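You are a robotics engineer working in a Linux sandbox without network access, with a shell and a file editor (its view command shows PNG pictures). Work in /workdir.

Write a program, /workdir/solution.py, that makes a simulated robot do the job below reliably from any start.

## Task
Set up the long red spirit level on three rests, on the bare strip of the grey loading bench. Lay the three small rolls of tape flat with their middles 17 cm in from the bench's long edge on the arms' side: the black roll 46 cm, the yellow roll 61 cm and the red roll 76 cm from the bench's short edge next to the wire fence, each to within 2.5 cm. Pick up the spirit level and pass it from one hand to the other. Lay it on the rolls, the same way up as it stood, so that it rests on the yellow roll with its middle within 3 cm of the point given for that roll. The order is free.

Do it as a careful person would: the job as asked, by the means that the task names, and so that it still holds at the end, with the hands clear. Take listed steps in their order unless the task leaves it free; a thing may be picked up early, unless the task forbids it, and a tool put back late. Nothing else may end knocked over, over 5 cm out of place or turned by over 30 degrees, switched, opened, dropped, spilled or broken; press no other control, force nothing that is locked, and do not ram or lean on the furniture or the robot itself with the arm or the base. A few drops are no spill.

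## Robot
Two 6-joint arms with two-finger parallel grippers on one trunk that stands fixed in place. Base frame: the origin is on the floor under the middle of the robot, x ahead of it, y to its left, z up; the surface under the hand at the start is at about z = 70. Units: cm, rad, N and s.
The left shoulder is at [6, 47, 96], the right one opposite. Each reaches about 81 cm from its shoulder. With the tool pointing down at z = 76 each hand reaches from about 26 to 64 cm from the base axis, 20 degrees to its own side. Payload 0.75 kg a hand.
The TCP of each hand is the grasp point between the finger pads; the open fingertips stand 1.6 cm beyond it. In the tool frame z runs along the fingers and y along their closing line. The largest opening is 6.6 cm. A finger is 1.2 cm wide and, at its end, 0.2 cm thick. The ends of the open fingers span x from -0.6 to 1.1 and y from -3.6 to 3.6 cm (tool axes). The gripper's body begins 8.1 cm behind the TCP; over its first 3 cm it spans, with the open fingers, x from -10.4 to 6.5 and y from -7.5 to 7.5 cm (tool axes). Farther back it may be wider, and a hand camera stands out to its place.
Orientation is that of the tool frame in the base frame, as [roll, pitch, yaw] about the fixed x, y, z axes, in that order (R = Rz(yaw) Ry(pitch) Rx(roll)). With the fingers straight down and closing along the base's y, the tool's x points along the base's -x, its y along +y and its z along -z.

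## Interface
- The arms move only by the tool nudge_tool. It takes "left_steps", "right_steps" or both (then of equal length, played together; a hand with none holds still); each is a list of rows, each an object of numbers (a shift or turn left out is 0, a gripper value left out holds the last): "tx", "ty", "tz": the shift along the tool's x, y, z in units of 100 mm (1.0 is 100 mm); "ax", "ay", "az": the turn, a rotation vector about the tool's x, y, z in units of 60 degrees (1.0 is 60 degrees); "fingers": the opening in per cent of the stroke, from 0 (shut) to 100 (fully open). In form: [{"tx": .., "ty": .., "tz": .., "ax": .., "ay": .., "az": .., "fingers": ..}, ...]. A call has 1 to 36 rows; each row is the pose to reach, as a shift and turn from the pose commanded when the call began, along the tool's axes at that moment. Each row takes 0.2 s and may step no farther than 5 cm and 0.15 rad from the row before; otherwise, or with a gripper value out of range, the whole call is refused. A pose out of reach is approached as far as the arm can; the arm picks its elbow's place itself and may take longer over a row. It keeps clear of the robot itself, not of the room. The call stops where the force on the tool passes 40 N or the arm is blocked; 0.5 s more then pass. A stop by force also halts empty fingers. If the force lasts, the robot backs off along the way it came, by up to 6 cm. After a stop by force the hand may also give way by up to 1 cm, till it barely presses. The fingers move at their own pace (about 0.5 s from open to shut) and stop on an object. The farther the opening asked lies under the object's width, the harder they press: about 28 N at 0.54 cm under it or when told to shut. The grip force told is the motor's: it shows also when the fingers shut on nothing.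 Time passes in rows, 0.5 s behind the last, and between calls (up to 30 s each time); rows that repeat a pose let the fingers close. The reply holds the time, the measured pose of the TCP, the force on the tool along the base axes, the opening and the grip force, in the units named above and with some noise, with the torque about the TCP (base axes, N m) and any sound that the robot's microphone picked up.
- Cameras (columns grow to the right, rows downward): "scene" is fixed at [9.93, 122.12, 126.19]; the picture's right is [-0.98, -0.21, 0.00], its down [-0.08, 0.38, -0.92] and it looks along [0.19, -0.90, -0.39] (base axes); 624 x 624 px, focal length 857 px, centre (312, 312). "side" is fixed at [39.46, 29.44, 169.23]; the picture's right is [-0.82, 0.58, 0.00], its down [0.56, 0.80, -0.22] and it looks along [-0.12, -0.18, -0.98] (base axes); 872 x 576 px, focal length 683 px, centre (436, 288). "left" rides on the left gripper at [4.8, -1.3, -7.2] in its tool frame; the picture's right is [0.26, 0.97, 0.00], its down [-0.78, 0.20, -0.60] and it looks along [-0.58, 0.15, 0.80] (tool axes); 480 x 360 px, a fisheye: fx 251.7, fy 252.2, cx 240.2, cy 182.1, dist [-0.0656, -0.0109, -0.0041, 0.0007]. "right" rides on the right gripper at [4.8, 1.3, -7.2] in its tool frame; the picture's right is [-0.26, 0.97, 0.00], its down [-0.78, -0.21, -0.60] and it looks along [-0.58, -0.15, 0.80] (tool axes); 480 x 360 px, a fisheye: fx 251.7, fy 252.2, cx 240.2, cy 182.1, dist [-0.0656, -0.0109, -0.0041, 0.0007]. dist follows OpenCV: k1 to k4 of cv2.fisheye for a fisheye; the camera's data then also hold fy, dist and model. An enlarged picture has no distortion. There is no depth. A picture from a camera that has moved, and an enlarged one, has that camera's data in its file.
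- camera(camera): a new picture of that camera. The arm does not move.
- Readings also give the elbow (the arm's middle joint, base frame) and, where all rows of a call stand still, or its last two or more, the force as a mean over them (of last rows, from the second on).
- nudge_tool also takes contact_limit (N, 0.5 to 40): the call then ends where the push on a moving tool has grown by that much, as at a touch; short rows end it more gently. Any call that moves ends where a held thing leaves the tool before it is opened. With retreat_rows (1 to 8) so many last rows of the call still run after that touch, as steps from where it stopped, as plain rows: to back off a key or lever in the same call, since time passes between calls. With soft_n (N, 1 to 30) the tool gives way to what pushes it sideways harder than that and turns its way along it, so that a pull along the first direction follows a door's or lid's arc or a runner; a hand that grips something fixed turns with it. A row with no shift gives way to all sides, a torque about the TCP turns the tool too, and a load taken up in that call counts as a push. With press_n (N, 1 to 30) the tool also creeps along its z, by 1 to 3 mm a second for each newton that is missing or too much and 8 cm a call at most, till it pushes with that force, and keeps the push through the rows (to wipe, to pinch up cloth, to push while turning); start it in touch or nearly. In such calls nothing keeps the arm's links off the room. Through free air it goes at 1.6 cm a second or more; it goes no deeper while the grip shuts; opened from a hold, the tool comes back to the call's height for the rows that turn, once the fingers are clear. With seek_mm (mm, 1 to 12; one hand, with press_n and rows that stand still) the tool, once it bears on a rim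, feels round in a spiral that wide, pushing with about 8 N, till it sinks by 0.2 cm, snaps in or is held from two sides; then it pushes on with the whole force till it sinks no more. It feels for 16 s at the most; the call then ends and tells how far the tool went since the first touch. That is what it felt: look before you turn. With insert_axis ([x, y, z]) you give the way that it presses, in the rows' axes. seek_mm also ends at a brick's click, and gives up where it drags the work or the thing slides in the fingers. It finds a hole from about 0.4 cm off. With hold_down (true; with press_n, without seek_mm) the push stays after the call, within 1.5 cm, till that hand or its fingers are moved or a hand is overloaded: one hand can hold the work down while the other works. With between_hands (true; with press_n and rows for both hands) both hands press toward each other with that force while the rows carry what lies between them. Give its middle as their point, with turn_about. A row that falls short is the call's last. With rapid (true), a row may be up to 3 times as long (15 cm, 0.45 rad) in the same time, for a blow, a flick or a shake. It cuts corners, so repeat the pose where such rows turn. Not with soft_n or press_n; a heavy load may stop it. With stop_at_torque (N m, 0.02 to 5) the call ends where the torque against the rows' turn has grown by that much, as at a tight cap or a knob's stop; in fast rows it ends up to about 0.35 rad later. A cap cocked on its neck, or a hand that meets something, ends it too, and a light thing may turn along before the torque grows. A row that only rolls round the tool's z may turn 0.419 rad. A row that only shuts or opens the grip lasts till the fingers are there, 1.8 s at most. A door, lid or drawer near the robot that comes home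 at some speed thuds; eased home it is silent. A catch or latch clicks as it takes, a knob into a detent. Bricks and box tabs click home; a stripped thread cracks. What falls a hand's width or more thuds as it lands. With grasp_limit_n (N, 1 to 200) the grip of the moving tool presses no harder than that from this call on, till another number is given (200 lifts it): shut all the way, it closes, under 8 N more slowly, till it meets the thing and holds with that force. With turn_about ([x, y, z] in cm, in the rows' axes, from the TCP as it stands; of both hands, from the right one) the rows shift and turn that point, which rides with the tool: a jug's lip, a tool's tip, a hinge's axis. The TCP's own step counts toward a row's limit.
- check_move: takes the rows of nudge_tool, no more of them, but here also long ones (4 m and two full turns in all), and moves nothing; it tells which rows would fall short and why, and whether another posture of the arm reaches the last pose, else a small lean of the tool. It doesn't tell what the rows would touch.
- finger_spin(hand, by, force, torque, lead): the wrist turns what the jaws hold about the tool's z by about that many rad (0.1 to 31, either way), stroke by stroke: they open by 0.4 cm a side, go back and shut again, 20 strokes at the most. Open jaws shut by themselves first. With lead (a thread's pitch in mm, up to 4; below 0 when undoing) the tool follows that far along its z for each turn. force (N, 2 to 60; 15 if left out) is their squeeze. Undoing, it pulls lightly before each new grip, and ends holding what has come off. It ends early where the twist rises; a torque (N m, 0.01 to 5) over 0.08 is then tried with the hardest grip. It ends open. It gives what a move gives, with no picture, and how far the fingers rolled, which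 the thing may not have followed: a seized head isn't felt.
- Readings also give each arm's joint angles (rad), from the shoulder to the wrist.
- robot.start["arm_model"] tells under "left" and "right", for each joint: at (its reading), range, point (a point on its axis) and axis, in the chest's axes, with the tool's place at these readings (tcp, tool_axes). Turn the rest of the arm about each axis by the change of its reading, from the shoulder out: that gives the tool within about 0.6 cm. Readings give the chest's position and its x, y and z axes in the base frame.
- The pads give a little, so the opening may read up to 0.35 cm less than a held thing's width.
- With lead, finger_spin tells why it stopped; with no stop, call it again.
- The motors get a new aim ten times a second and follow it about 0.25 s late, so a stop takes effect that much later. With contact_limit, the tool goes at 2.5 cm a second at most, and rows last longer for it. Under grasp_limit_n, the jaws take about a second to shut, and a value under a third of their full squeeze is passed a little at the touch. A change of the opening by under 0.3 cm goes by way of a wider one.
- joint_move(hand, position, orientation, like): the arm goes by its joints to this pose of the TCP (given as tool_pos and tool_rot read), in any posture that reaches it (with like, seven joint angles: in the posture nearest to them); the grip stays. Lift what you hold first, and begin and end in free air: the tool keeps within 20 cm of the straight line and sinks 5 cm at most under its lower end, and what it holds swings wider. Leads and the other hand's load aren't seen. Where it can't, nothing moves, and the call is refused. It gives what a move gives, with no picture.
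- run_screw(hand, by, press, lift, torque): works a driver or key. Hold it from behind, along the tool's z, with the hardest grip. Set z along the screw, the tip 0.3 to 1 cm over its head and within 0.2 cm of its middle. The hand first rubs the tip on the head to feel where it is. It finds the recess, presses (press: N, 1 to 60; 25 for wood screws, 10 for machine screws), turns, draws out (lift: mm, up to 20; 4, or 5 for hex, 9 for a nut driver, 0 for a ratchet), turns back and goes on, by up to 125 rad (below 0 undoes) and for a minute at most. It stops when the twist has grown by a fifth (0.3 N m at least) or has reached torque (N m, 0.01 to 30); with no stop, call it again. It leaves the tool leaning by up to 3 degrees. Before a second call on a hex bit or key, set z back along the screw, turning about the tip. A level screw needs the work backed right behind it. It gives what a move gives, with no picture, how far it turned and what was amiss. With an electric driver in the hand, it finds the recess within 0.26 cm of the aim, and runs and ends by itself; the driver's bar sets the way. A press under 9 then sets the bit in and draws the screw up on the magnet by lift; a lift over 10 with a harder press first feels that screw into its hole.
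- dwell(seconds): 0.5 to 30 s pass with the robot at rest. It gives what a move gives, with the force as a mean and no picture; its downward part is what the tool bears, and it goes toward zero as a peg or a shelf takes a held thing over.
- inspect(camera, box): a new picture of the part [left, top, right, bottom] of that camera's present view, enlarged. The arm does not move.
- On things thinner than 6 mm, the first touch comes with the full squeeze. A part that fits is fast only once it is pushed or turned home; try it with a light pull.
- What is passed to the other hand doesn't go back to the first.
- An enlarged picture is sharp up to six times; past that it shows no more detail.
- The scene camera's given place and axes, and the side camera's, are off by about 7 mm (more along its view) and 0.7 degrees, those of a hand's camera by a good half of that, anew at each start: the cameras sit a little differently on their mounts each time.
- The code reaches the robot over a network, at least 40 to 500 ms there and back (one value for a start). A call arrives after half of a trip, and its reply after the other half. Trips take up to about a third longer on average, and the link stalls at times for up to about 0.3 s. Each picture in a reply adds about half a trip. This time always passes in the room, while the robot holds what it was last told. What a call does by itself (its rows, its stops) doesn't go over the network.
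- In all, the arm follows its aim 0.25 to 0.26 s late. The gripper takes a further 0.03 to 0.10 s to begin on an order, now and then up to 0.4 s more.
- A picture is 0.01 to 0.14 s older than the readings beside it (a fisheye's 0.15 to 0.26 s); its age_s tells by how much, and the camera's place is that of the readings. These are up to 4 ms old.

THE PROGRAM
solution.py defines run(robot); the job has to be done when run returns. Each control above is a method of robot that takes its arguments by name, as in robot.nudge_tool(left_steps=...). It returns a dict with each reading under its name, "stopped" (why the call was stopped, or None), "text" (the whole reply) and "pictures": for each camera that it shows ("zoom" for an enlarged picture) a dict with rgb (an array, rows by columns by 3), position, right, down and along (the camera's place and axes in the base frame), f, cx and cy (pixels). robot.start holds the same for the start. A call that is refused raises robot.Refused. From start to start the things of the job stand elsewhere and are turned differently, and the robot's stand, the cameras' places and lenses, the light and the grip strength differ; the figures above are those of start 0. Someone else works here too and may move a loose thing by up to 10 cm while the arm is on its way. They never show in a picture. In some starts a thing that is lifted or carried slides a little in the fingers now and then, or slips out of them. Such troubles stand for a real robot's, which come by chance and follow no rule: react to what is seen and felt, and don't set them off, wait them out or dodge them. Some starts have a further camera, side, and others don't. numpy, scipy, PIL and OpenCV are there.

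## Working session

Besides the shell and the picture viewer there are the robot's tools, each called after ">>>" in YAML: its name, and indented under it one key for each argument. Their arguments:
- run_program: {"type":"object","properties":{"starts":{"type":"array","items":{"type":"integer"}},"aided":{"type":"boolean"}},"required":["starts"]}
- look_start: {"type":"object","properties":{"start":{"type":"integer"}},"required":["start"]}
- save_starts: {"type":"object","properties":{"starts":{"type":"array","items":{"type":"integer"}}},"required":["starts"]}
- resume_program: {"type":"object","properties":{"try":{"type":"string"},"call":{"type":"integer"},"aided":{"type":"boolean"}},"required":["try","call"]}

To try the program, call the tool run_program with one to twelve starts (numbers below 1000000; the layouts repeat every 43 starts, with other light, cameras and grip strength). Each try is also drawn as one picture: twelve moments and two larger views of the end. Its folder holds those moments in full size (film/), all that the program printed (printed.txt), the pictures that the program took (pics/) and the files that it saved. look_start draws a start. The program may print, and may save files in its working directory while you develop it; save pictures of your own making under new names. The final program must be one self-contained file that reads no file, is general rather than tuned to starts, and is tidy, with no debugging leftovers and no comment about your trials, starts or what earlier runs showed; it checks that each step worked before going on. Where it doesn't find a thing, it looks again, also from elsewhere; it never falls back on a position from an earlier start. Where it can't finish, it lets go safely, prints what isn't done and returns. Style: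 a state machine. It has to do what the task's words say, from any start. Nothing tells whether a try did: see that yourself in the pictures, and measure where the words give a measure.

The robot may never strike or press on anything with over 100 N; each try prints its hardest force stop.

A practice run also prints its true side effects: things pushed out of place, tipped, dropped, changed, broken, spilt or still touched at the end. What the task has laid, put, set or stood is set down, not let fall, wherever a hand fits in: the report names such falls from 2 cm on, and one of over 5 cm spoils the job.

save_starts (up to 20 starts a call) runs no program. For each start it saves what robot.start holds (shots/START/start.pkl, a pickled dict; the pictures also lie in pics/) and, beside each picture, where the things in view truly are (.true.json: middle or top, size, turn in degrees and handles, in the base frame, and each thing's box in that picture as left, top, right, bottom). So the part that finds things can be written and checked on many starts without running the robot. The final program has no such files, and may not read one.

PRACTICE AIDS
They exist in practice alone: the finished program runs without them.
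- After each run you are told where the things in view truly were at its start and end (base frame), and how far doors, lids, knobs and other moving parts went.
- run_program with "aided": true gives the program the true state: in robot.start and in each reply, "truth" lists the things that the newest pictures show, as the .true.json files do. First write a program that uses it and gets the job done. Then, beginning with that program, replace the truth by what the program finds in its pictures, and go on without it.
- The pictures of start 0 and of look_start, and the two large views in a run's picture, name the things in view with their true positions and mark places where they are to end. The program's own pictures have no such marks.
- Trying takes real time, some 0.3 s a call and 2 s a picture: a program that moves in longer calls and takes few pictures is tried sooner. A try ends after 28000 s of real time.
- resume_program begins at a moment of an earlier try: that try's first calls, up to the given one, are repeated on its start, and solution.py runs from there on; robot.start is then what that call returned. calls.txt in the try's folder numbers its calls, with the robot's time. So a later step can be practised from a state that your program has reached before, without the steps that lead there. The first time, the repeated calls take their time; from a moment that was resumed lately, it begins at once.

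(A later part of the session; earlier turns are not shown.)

View /workdir/my/s1.png

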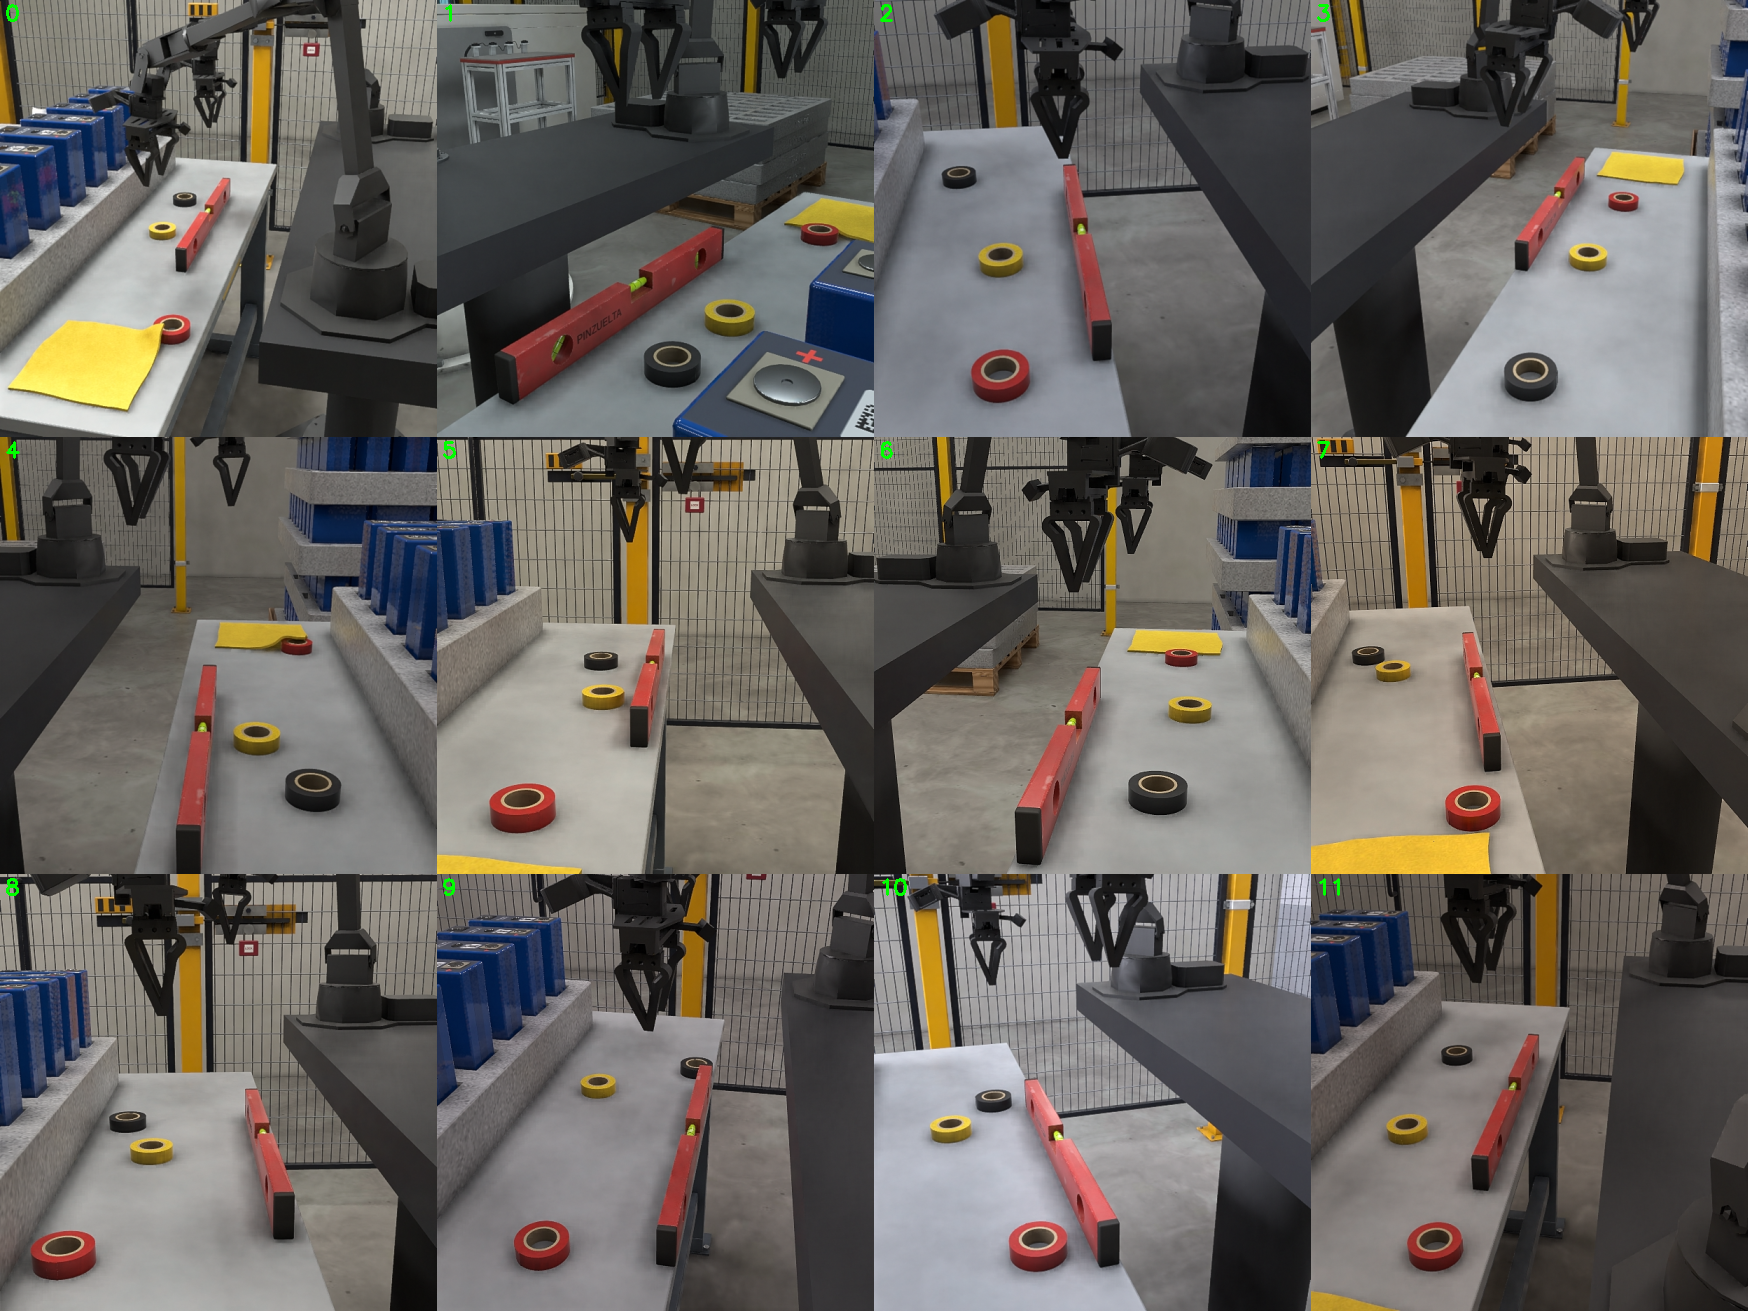

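View /workdir/my/s2.png

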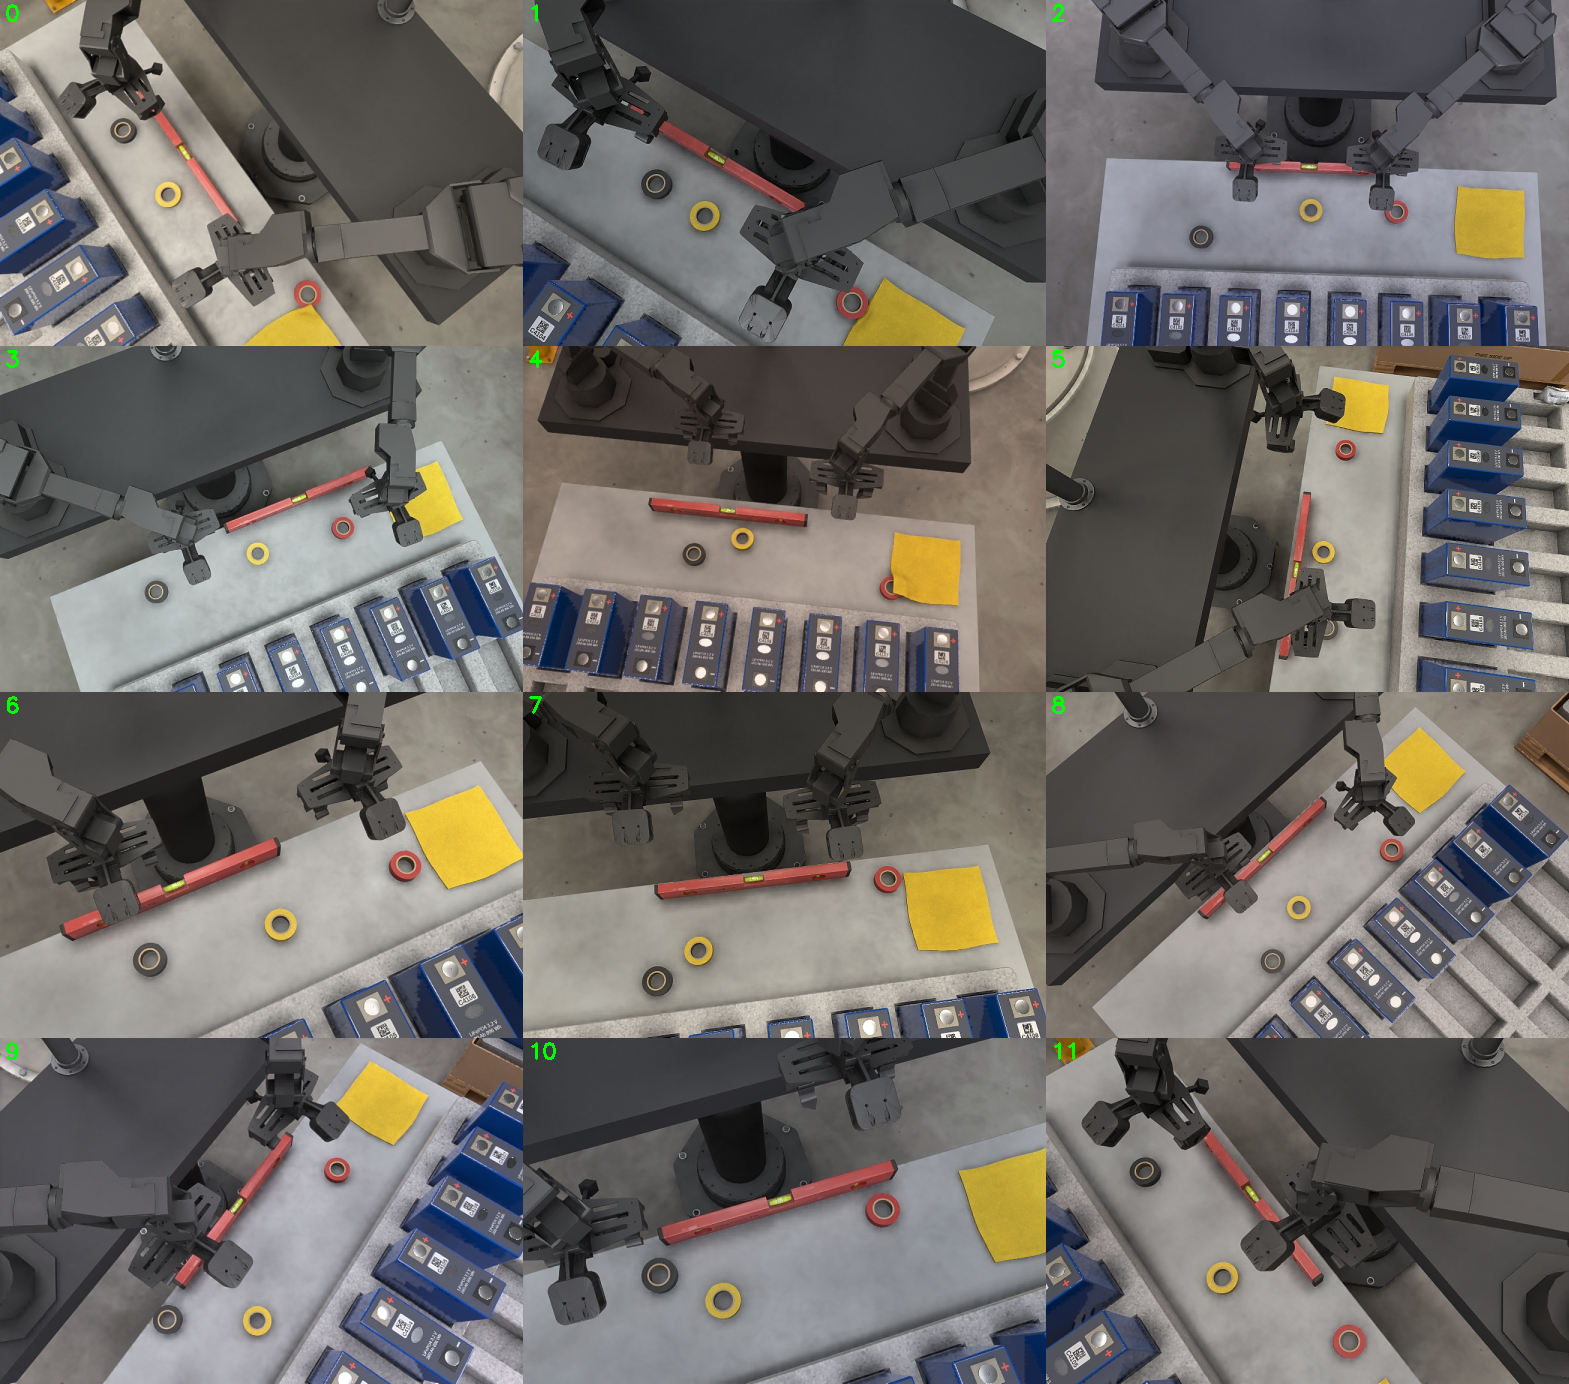

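View /workdir/my/s4.png

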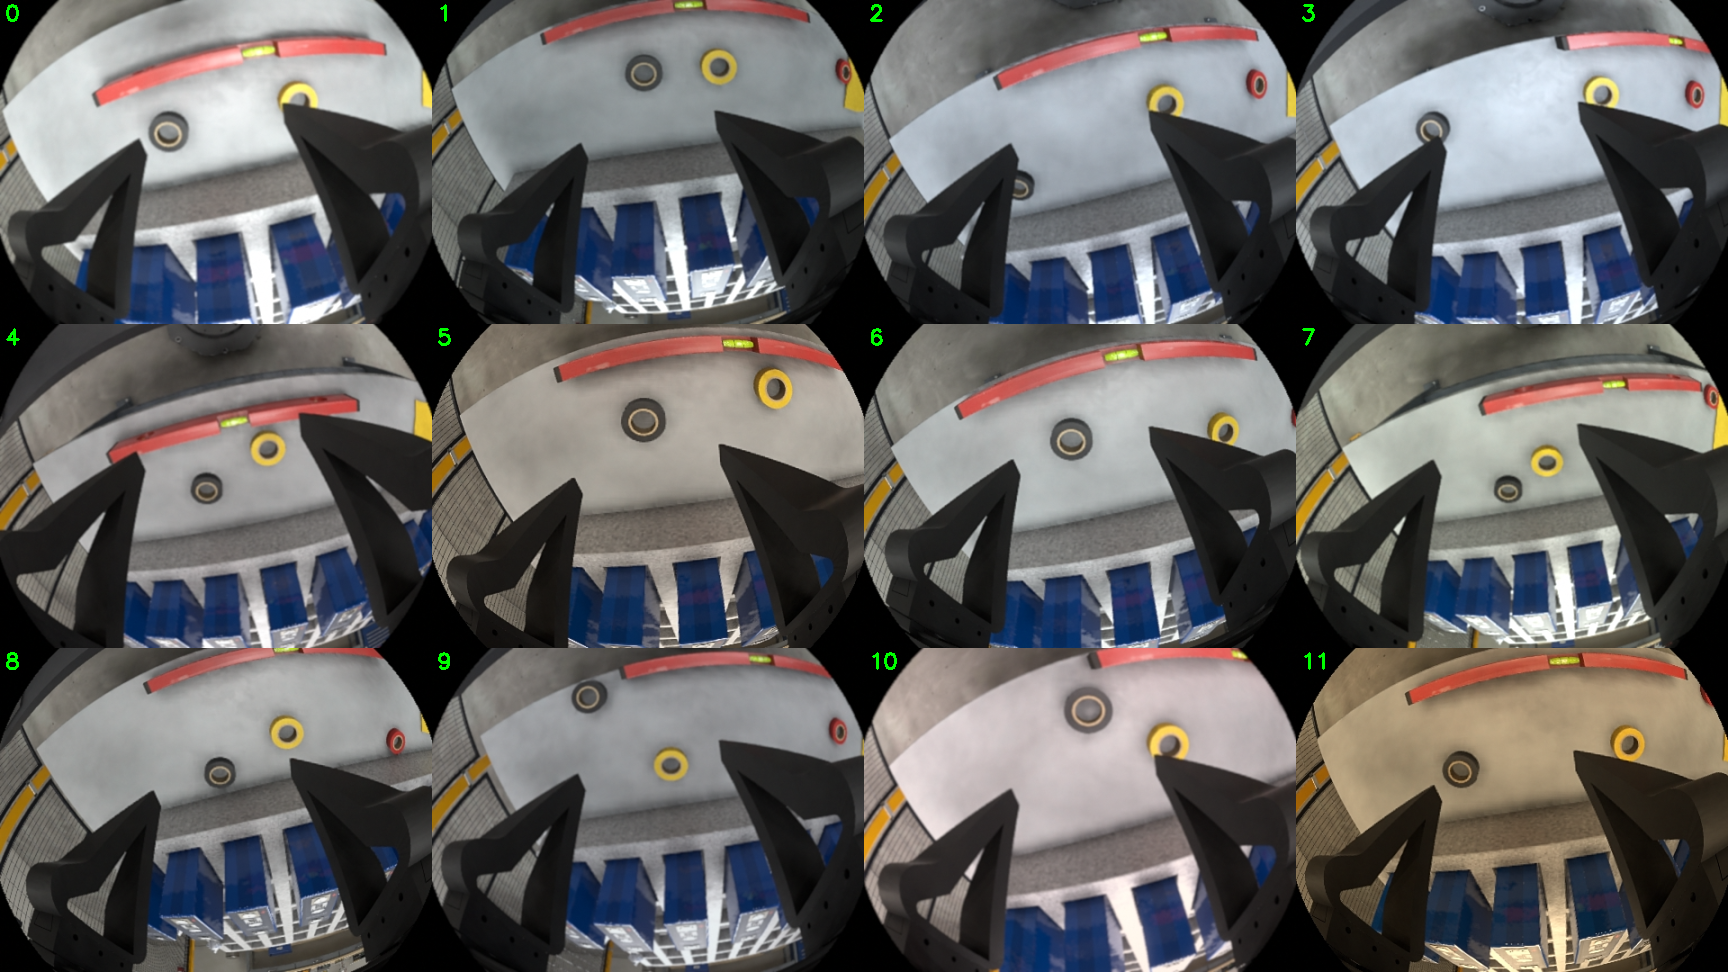

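```bash
cd /workdir; mkdir -p dev; cat > dev/base.py <<'E'
import math, pickle, time
import numpy as np, cv2
from scipy.spatial.transform import Rotation as Rot

def rotvec(v): return Rot.from_rotvec(v).as_matrix()
def tool_axes(heading, lean):
    """Fingers down, leaning by `lean` toward `heading` (rad)."""
    return rotvec([0,0,heading]) @ rotvec([0,-lean,0]) @ np.diag([-1.,1,-1])
class Bot:
    def __init__(s, robot):
        s.r=robot; s.last=robot.start; s.log=[('start',None,robot.start)]
    def pose(s,h):
        return np.array(s.last[h+'_tool_pos'],float), Rot.from_euler('xyz',s.last[h+'_tool_rot']).as_matrix()
    def call(s,name,**k):
        r=getattr(s.r,name)(**k)
        if 'left_tool_pos' in r: s.last=r
        s.log.append((name,k,r)); return r
    def rows(s,h,p,R,n=None,step=3.0,turn=0.1,fingers=None):
        p0,R0=s.pose(h)
        d=R0.T@(np.array(p)-p0); w=Rot.from_matrix(R0.T@R).as_rotvec()
        if n is None: n=max(1,math.ceil(np.linalg.norm(d)/step),math.ceil(np.linalg.norm(w)/turn))
        out=[]
        for i in range(1,n+1):
            a=d*i/n/10; b=w*i/n/(math.pi/3)
            r=dict(tx=a[0],ty=a[1],tz=a[2],ax=b[0],ay=b[1],az=b[2])
            r={k:float(v) for k,v in r.items()}
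            if fingers is not None: r['fingers']=fingers
            out.append(r)
        return out
    def go(s,h,p,R,fingers=None,step=3.0,turn=0.1,hold=0,**k):
        rows=s.rows(h,p,R,step=step,turn=turn,fingers=fingers)
        rows+= [rows[-1]]*hold
        r=s.call('nudge_tool',**{h+'_steps':rows},**k)
        p1,R1=s.pose(h)
        print(h,'go',np.round(p,1),'err',np.round(p1-p,2),np.round(np.degrees(Rot.from_matrix(R1@R.T).as_rotvec()),1),'F',r[h+'_wrist_force'],'w',r[h+'_width'],r[h+'_gripper_force'],r['stopped'],'t',r['t'])
        return r
    def save(s,name='log.pkl'):
        pickle.dump(s.log,open(name,'wb'))
def truth(r,name):
    return [t for t in r['truth'] if t['name']==name]
E
cat > dev/e1.py <<'E'
def run(robot):
    b=Bot(robot)
    print(type(robot.start['truth']), str(robot.start['truth'])[:600])
    r=b.go('right',[38,-18,92],tool_axes(0,0))
    print(r['text']); print(list(r.keys())); print(list(r['pictures']))
    r=b.call('camera',camera='right'); print(r['text']); print(list(r.keys()))
    r=b.call('check_move',right_steps=b.rows('right',[55,0,72],tool_axes(0.7,0),n=3)); print(r['text']); print({k:v for k,v in r.items() if k!='text'})
    b.go('left',[30,35,95],tool_axes(0,0))
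    b.go('right',[42,-8,80],tool_axes(0,0))
    r=b.call('inspect',camera='scene',box=[150,50,450,350]); print(r['text'])
    b.go('right',[42,-8,80],tool_axes(1.57,0.0))
    r=b.call('inspect',camera='scene',box=[150,50,450,350])
    b.go('right',[42,-8,80],tool_axes(1.57,0.0),fingers=0,hold=3)
    r=b.call('inspect',camera='scene',box=[150,50,450,350])
    b.go('right',[42,-8,90],tool_axes(0,0),fingers=100)
    b.save()
E
cat dev/base.py dev/e1.py > solution.py
```

```text
(no output)
```

>>> run_program:
  starts: [2]
  aided: true

```text
start 2: the program ran to its end; ended at 15 s after 11 calls; force stops 0; side effects: none; picture: runs/004_start2/film.png
truly, at the start (base frame, cm): insulating tape middle [47.8, 20.8, 70.9], turned -38.0 degrees; loading bench bare strip top [49.5, 0.0, 70.0], turned 90.0 degrees; insulating tape middle [56.4, -32.3, 70.9], turned 12.0 degrees; insulating tape middle [48.2, -2.7, 70.9], turned -48.0 degrees; spirit level middle [36.5, -3.6, 72.6], turned 90.0 degrees; battery cell middle [78.2, 6.3, 84.7], turned 90.0 degrees; battery cell middle [78.2, 18.7, 84.7], turned 90.0 degrees; battery cell middle [78.3, -18.6, 84.7], turned 90.0 degrees; battery cell middle [78.3, -6.2, 84.7], turned 90.0 degrees; microfibre cloth middle [49.8, 46.8, 70.3], its own corners [[40.5, 56.6, 70.3], [39.9, 38.0, 70.3], [58.5, 37.3, 70.3], [59.1, 55.9, 70.3]], 100% lying open; battery cell middle [78.3, 31.2, 84.7], turned 90.0 degrees; battery cell middle [78.3, -31.2, 84.7], turned 90.0 degrees
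truly, at the end (base frame, cm): insulating tape middle [47.8, 20.8, 70.9], turned -38.0 degrees; loading bench bare strip top [49.5, 0.0, 70.0], turned 90.0 degrees; insulating tape middle [56.4, -32.3, 70.9], turned 12.0 degrees; insulating tape middle [48.2, -2.7, 70.9], turned -48.0 degrees; spirit level middle [36.5, -3.6, 72.6], turned 90.0 degrees; microfibre cloth middle [49.8, 46.8, 70.3], its own corners [[40.5, 56.6, 70.3], [39.9, 38.0, 70.3], [58.5, 37.3, 70.3], [59.1, 55.9, 70.3]], 100% lying open; battery cell middle [78.3, -6.2, 84.7], turned 90.0 degrees; battery cell middle [78.3, -18.6, 84.7], turned 90.0 degrees; battery cell middle [78.2, 6.3, 84.7], turned 90.0 degrees; battery cell middle [78.3, -31.2, 84.7], turned 90.0 degrees
None, 'right hand would fall short': 'row 3 (row 3: joint 2 at its end (1 is at the shoulder); short by 9.5 cm and 0.209 rad; no clear posture reaches the last pose from here)', 'truth': [{'name': 'insulating tape', 'centre': [47.8, 20.8, 70.9], 'size': [6.2, 6.2, 1.9], 'yaw': -38.0, 'tilt': 0, 'foot_top_z': [70.0, 71.9]}, {'name': 'loading bench bare strip', 'top': [49.5, 0.0, 70.0], 'size': [120.0, 27.0], 'yaw': 90.0}, {'name': 'insulating tape', 'centre': [56.4, -32.3, 70.9], 'size': [6.2, 6.2, 1.9], 'yaw': 12.0, 'tilt': 0, 'foot_top_z': [70.0, 71.9]}, {'name': 'insulating tape', 'centre': [48.2, -2.7, 70.9], 'size': [6.2, 6.2, 1.9], 'yaw': -48.0, 'tilt': 0, 'foot_top_z': [70.0, 71.9]}, {'name': 'spirit level', 'centre': [36.5, -3.6, 72.6], 'size': [45.0, 2.2, 5.2], 'yaw': 90.0, 'tilt': 0, 'foot_top_z': [70.0, 75.2]}, {'name': 'battery cell', 'centre': [78.2, 6.3, 84.7], 'size': [7.2, 17.4, 20.7], 'yaw': 90.0, 'tilt': 0, 'foot_top_z': [74.4, 95.1]}, {'name': 'battery cell', 'centre': [78.2, 18.7, 84.7], 'size': [7.2, 17.4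, 20.7], 'yaw': 90.0, 'tilt': 0, 'foot_top_z': [74.4, 95.1]}, {'name': 'battery cell', 'centre': [78.3, -18.6, 84.7], 'size': [7.2, 17.4, 20.7], 'yaw': 90.0, 'tilt': 0, 'foot_top_z': [74.4, 95.1]}, {'name': 'battery cell', 'centre': [78.3, -6.2, 84.7], 'size': [7.2, 17.4, 20.7], 'yaw': 90.0, 'tilt': 0, 'foot_top_z': [74.4, 95.1]}, {'name': 'battery cell', 'centre': [78.3, -31.2, 84.7], 'size': [7.2, 17.4, 20.7], 'yaw': 90.0, 'tilt': 0, 'foot_top_z': [74.4, 95.1]}, {'name': 'microfibre cloth', 'centre': [49.8, 46.8, 70.3], 'corners': [[39.9, 38.0, 70.3], [58.5, 37.3, 70.3], [59.1, 55.9, 70.3], [40.5, 56.6, 70.3]], 'top_z': 70.5, 'own_corners': [[40.5, 56.6, 70.3], [39.9, 38.0, 70.3], [58.5, 37.3, 70.3], [59.1, 55.9, 70.3]], 'lies_open': 1.0}, {'name': 'battery cell', 'centre': [78.3, 31.2, 84.7], 'size': [7.2, 17.4, 20.7], 'yaw': 90.0, 'tilt': 0, 'foot_top_z': [74.4, 95.1]}], 'pictures': {}}
left go [30 35 95] err [ 0.15 -0.32 -0.2 ] [-0.1  0.7  0.1] F [11.5, -6.0, 1.1] w 6.6 0.1 None t 3.7
right go [42 -8 80] err [ 0.38 -0.1   1.38] [ 0.9 -1.   0.1] F [-12.6, -13.9, 0.8] w 6.6 0.0 None t 5.5
2.08 times; it has an f, cx and cy of its own
right go [42 -8 80] err [0.04 0.27 0.02] [ 0.2 -0.1 -0.5] F [1.5, 1.9, 3.8] w 6.6 0.0 None t 9.5
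right go [42 -8 80] err [-0.07  0.14 -0.11] [-0.  -0.1  0. ] F [5.7, 4.6, 2.6] w 0.03 23.5 None t 11.1
right go [42 -8 90] err [-0.37 -0.31 -2.24] [-1.9  1.6  0.9] F [-0.9, -0.6, -8.6] w 6.57 0.0 None t 15.0
```

```bash
cd /workdir; ls runs runs/004_start2 runs/004_start2/pics; cat runs/004_start2/calls.txt; cut -c1-700 runs/004_start2/printed.txt | head -70
```

```text
runs:
004_start2

runs/004_start2:
calls.txt
film
film.png
log.pkl
pics
printed.txt
solution.py

runs/004_start2/pics:
000_left.json
000_left.png
000_right.json
000_right.png
000_scene.json
000_scene.png
000_side.json
000_side.png
002_right.json
002_right.png
007_zoom.json
007_zoom.png
009_zoom.json
009_zoom.png
012_zoom.json
012_zoom.png
1 1.0 s nudge_tool
2 1.1 s camera
3 1.3 s check_move
4 3.7 s nudge_tool
5 5.5 s nudge_tool
6 5.6 s inspect
7 9.5 s nudge_tool
8 9.6 s inspect
9 11.1 s nudge_tool
10 11.2 s inspect
11 15.0 s nudge_tool
<class 'list'> [{'name': 'insulating tape', 'centre': [47.8, 20.8, 70.9], 'size': [6.2, 6.2, 1.9], 'yaw': -38.0, 'tilt': 0, 'foot_top_z': [70.0, 71.9]}, {'name': 'loading bench bare strip', 'top': [49.5, 0.0, 70.0], 'size': [120.0, 27.0], 'yaw': 90.0}, {'name': 'insulating tape', 'centre': [56.4, -32.3, 70.9], 'size': [6.2, 6.2, 1.9], 'yaw': 12.0, 'tilt': 0, 'foot_top_z': [70.0, 71.9]}, {'name': 'insulating tape', 'centre': [48.2, -2.7, 70.9], 'size': [6.2, 6.2, 1.9], 'yaw': -48.0, 'tilt': 0, 'foot_top_z': [70.0, 71.9]}, {'name': 'spirit level', 'centre': [36.5, -3.6, 72.6], 'size': [45.0, 2.2, 5.2], 'yaw': 
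right go [ 38 -18  92] err [-0.01  0.12 -0.62] [-1.   0.9  0.2] F [11.7, 12.3, -0.9] w 6.6 0.1 None t 1.0
t: 1.0
left_tool_pos: [40.0, 12.08, 95.13]
left_tool_rot: [3.133, -0.009, 3.14]
left_wrist_force: [2.5, -2.3, 1.6]
left_wrist_torque: [0.08, 0.01, 0.02]
left_width: 6.6
left_gripper_force: 0.1
left_joint angles: [0.798, 0.489, 0.0, 1.236, 0.002, 1.429, 0.796]
left_elbow: [19.51, 33.05, 119.71]
right_tool_pos: [37.99, -17.88, 91.38]
right_tool_rot: [-3.124, -0.016, -3.138]
right_wrist_force: [11.7, 12.3, -0.9]
right_wrist_torque: [-0.26, 0.13, -0.02]
right_width: 6.6
right_gripper_force: 0.1
right_joint angles: [0.74, 0.344, 0.0, 1.597, -0.002, 1.222, 0.737]
right_elbow: [17.53, -36.56, 122.31]
right joints allow a turn about the tool's z of: [2.269, -3.665]
chest position: [-0.02, 0.01, 96.0]
chest axes: [[1.0, 0.0, 0.0], [0.0, 1.0, 0.0], [0.0, 0.0, 1.0]]
['stopped', 'text', 't', 'left_tool_pos', 'left_tool_rot', 'left_wrist_force', 'left_wrist_torque', 'left_width', 'left_gripper_force', 'left_joint angles', 'left_elbow', 'right_tool_pos', 'right_tool_rot', 'right_wrist_force', 'right_wrist_torque', 'right_width', 'right_gripper_force', 'right_joint angles', 'right_elbow', "right joints allow a turn about the tool's z of", 'chest position', 'chest axes', 'truth', 'pictures']
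[]
taken
['stopped', 'text', 'taken', 'truth', 'pictures']
right hand would fall short: row 3 (row 3: joint 2 at its end (1 is at the shoulder); short by 9.5 cm and 0.209 rad; no clear posture reaches the last pose from here)
{'stopped': None, 'right hand would fall short': 'row 3 (row 3: joint 2 at its end (1 is at the shoulder); short by 9.5 cm and 0.209 rad; no clear posture reaches the last pose from here)', 'truth': [{'name': 'insulating tape', 'centre': [47.8, 20.8, 70.9], 'size': [6.2, 6.2, 1.9], 'yaw': -38.0, 'tilt': 0, 'foot_top_z': [70.0, 71.9]}, {'name': 'loading bench bare strip', 'top': [49.5, 0.0, 70.0], 'size': [120.0, 27.0], 'yaw': 90.0}, {'name': 'insulating tape', 'centre': [56.4, -32.3, 70.9], 'size': [6.2, 6.2, 1.9], 'yaw': 12.0, 'tilt': 0, 'foot_top_z': [70.0, 71.9]}, {'name': 'insulating tape', 'centre': [48.2, -2.7, 70.9], 'size': [6.2, 6.2, 1.9], 'yaw': -48.0, 'tilt': 0, 'foot_top_z': [70.
left go [30 35 95] err [ 0.15 -0.32 -0.2 ] [-0.1  0.7  0.1] F [11.5, -6.0, 1.1] w 6.6 0.1 None t 3.7
right go [42 -8 80] err [ 0.38 -0.1   1.38] [ 0.9 -1.   0.1] F [-12.6, -13.9, 0.8] w 6.6 0.0 None t 5.5
2.08 times; it has an f, cx and cy of its own
right go [42 -8 80] err [0.04 0.27 0.02] [ 0.2 -0.1 -0.5] F [1.5, 1.9, 3.8] w 6.6 0.0 None t 9.5
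right go [42 -8 80] err [-0.07  0.14 -0.11] [-0.  -0.1  0. ] F [5.7, 4.6, 2.6] w 0.03 23.5 None t 11.1
right go [42 -8 90] err [-0.37 -0.31 -2.24] [-1.9  1.6  0.9] F [-0.9, -0.6, -8.6] w 6.57 0.0 None t 15.0
```

```bash
cd /workdir; python3 -c "
import cv2,numpy as np
ims=[cv2.imread('runs/004_start2/pics/%s_zoom.png'%k) for k in ('007','009','012')]
cv2.imwrite('my/a.png',np.hstack(ims))
"; cat runs/004_start2/pics/007_zoom.json
```

```text
{"position": [43.28, 71.53, 116.59], "right": [-0.9929, 0.1193, 0.0], "down": [0.0563, 0.4683, -0.8818], "along": [-0.1052, -0.8755, -0.4716], "f": 1783.0, "cx": 337.0, "cy": 545.0, "age_s": 0.101}
```

View /workdir/my/a.png

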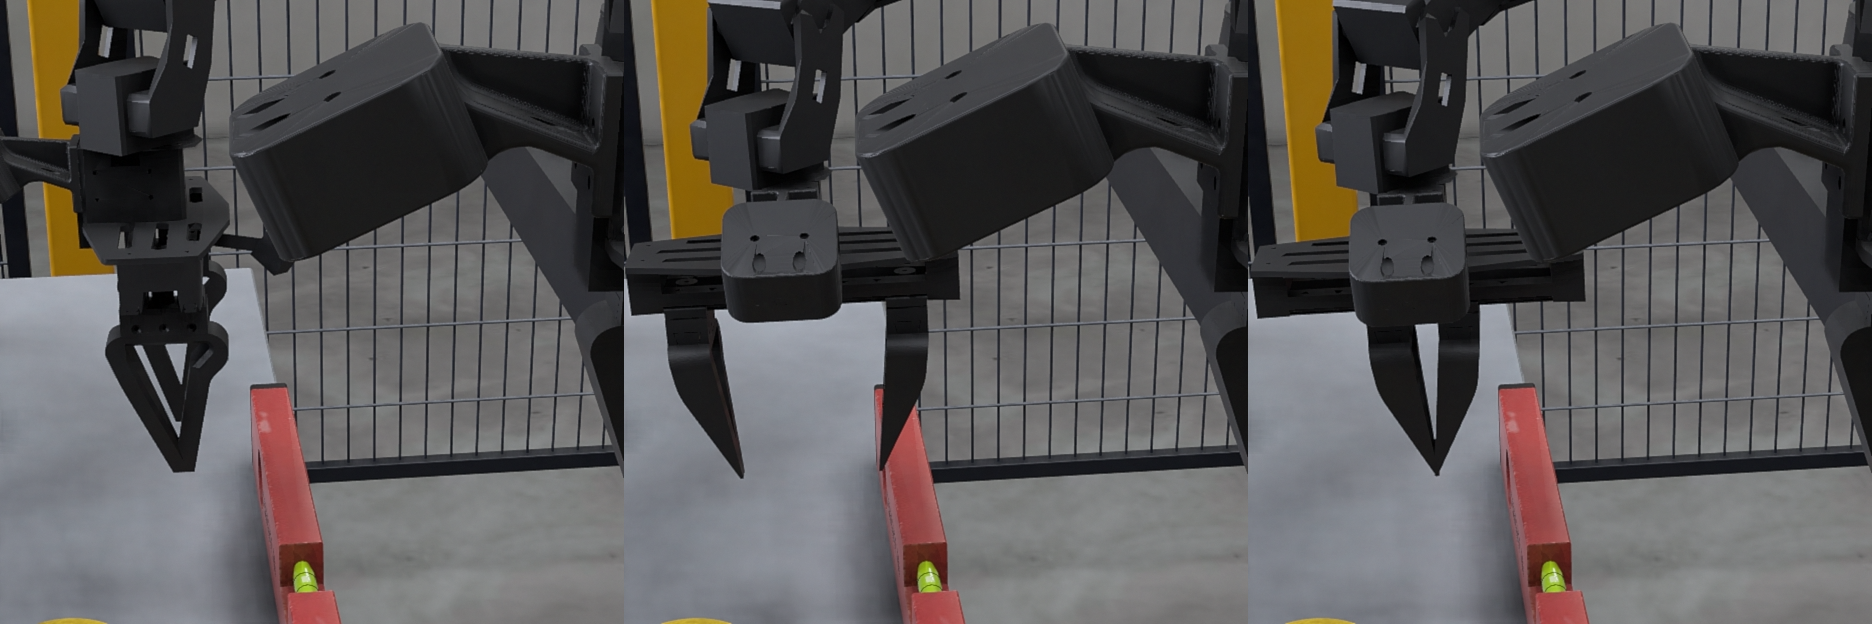

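```bash
cd /workdir; cat > dev/kin.py <<'E'
import math, pickle, time
import numpy as np, cv2
from scipy.spatial.transform import Rotation as Rot

def rotvec(v):
    return cv2.Rodrigues(np.asarray(v,float))[0]
def logrot(R):
    return Rot.from_matrix(R).as_rotvec()
def tool_axes(heading, lean):
    return rotvec([0,0,heading]) @ rotvec([0,-lean,0]) @ np.diag([-1.,1,-1])
J6=[0,1,3,4,5,6]
class Chain:
    def __init__(s,start,h):
        m=start['arm_model'][h]; c=np.array(start['chest position'])
        s.at=np.array(m['at'])[J6]; s.range=np.array(m['range'])[J6]
        s.point=np.array(m['point'])[J6]+np.array([0,0,96.]); ax=np.array(m['axis'])[J6]; s.axis=ax/np.linalg.norm(ax,axis=1)[:,None]
        s.tcp=np.array(m['tcp'])+np.array([0,0,96.]); u,_,v=np.linalg.svd(np.array(m['tool_axes']).T); s.R=u@v
    def fk(s,q,jac=False):
        R=np.eye(3); t=np.zeros(3); P=[];A=[]
        for i in range(6):
            P.append(R@s.point[i]+t); A.append(R@s.axis[i])
            Ri=rotvec(s.axis[i]*(q[i]-s.at[i]))
            t=t+R@(s.point[i]-Ri@s.point[i]); R=R@Ri
        p=R@s.tcp+t
        if not jac: return p,R@s.R
        A=np.array(A);P=np.array(P)
        return p,R@s.R,np.vstack([np.cross(A,p-P).T,A.T]),P
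    def ik(s,p,R,q):
        q=np.array(q,float)
        for _ in range(40):
            p0,R0,J,_=s.fk(q,True)
            e=np.r_[p-p0,20*logrot(R@R0.T)]; J=J*np.array([1,1,1,20,20,20])[:,None]
            if np.linalg.norm(e)<2e-3: return q,True
            d=np.linalg.solve(J.T@J+0.5*np.eye(6),J.T@e); d*=min(1,0.4/np.abs(d).max())
            q=np.clip(q+d,s.range[:,0],s.range[:,1])
        return q,False
class Bot:
    def __init__(s, robot):
        s.r=robot; s.last=robot.start; s.log=[('start',None,robot.start,None)]
        s.ch={h:Chain(robot.start,h) for h in ('left','right')}
        s.cmd={h:s.pose(h) for h in s.ch}
    def q(s,h): return np.array(s.last[h+'_joint angles'])[J6]
    def pose(s,h):
        return np.array(s.last[h+'_tool_pos'],float), Rot.from_euler('xyz',s.last[h+'_tool_rot']).as_matrix()
    def call(s,name,**k):
        r=getattr(s.r,name)(**k)
        if 'left_tool_pos' in r: s.last=r
        s.log.append((name,k,r,dict(s.cmd))); return r
    def rows(s,h,p,R,n=None,step=3.0,turn=0.1,fingers=None):
        p0,R0=s.cmd[h]
        d=R0.T@(np.array(p)-p0); w=logrot(R0.T@R)
        if n is None: n=max(1,math.ceil(np.linalg.norm(d)/step),math.ceil(np.linalg.norm(w)/turn))
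        out=[]
        for i in range(1,n+1):
            a=d*i/n/10; b=w*i/n/(math.pi/3)
            r=dict(tx=a[0],ty=a[1],tz=a[2],ax=b[0],ay=b[1],az=b[2])
            r={k:float(v) for k,v in r.items()}
            if fingers is not None: r['fingers']=fingers
            out.append(r)
        return out
    def go(s,h,p,R,fingers=None,step=3.0,turn=0.1,hold=0,**k):
        rows=s.rows(h,p,R,step=step,turn=turn,fingers=fingers)
        rows+= [rows[-1]]*hold
        s.cmd[h]=(np.array(p,float),R)
        r=s.call('nudge_tool',**{h+'_steps':rows},**k)
        p1,R1=s.pose(h)
        print(h,'go',np.round(p,1),'err',np.round(p1-p,2),np.round(np.degrees(logrot(R1@R.T)),1),'F',r[h+'_wrist_force'],'w',r[h+'_width'],r[h+'_gripper_force'],r['stopped'],'t',r['t'])
        return r
    def save(s,name='log.pkl'):
        pickle.dump(s.log,open(name,'wb'))
def truth(r,name):
    return [t for t in r['truth'] if t['name']==name]
E
cat > dev/e2.py <<'E'
def run(robot):
    b=Bot(robot); rng=np.random.default_rng(int(robot.start['left_tool_pos'][0]*100))
    xc,yc,_=truth(robot.start,'loading bench bare strip')[0]['top']
    park={'left':[30,42,98],'right':[30,-42,98]}
    for h in park: b.go(h,park[h],tool_axes(0,0))
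    b.call('camera',camera='scene'); b.call('camera',camera='side')
    for h,sg in (('right',-1),('left',1)):
        n=0
        while n<16:
            p=np.array([rng.uniform(xc-18,xc-2),sg*rng.uniform(-3,28),rng.uniform(81,96)])
            R=tool_axes(-sg*rng.uniform(-0.3,1.6),rng.uniform(-0.1,0.55))
            q,ok=b.ch[h].ik(p,R,b.q(h))
            if not ok or q[2]<0.4 or abs(q[3])>1.2 or q[4]<0.4: continue
            b.go(h,p,R); b.call('dwell',seconds=0.5); b.call('camera',camera=h); n+=1
            if n%4==0:
                for k in range(6):
                    b.go(h,b.cmd[h][0]+rng.normal(size=3)*0.8+[0,0,0.1],R)
        p=np.array([xc-6,sg*15,88]); R=tool_axes(0,0)
        for f in (100,70,45,20,0):
            b.go(h,p,R,fingers=f,hold=3); b.call('camera',camera=h)
        b.go(h,park[h],tool_axes(0,0),fingers=100)
    b.save()
E
cat dev/kin.py dev/e2.py > solution.py
```

```text
(no output)
```

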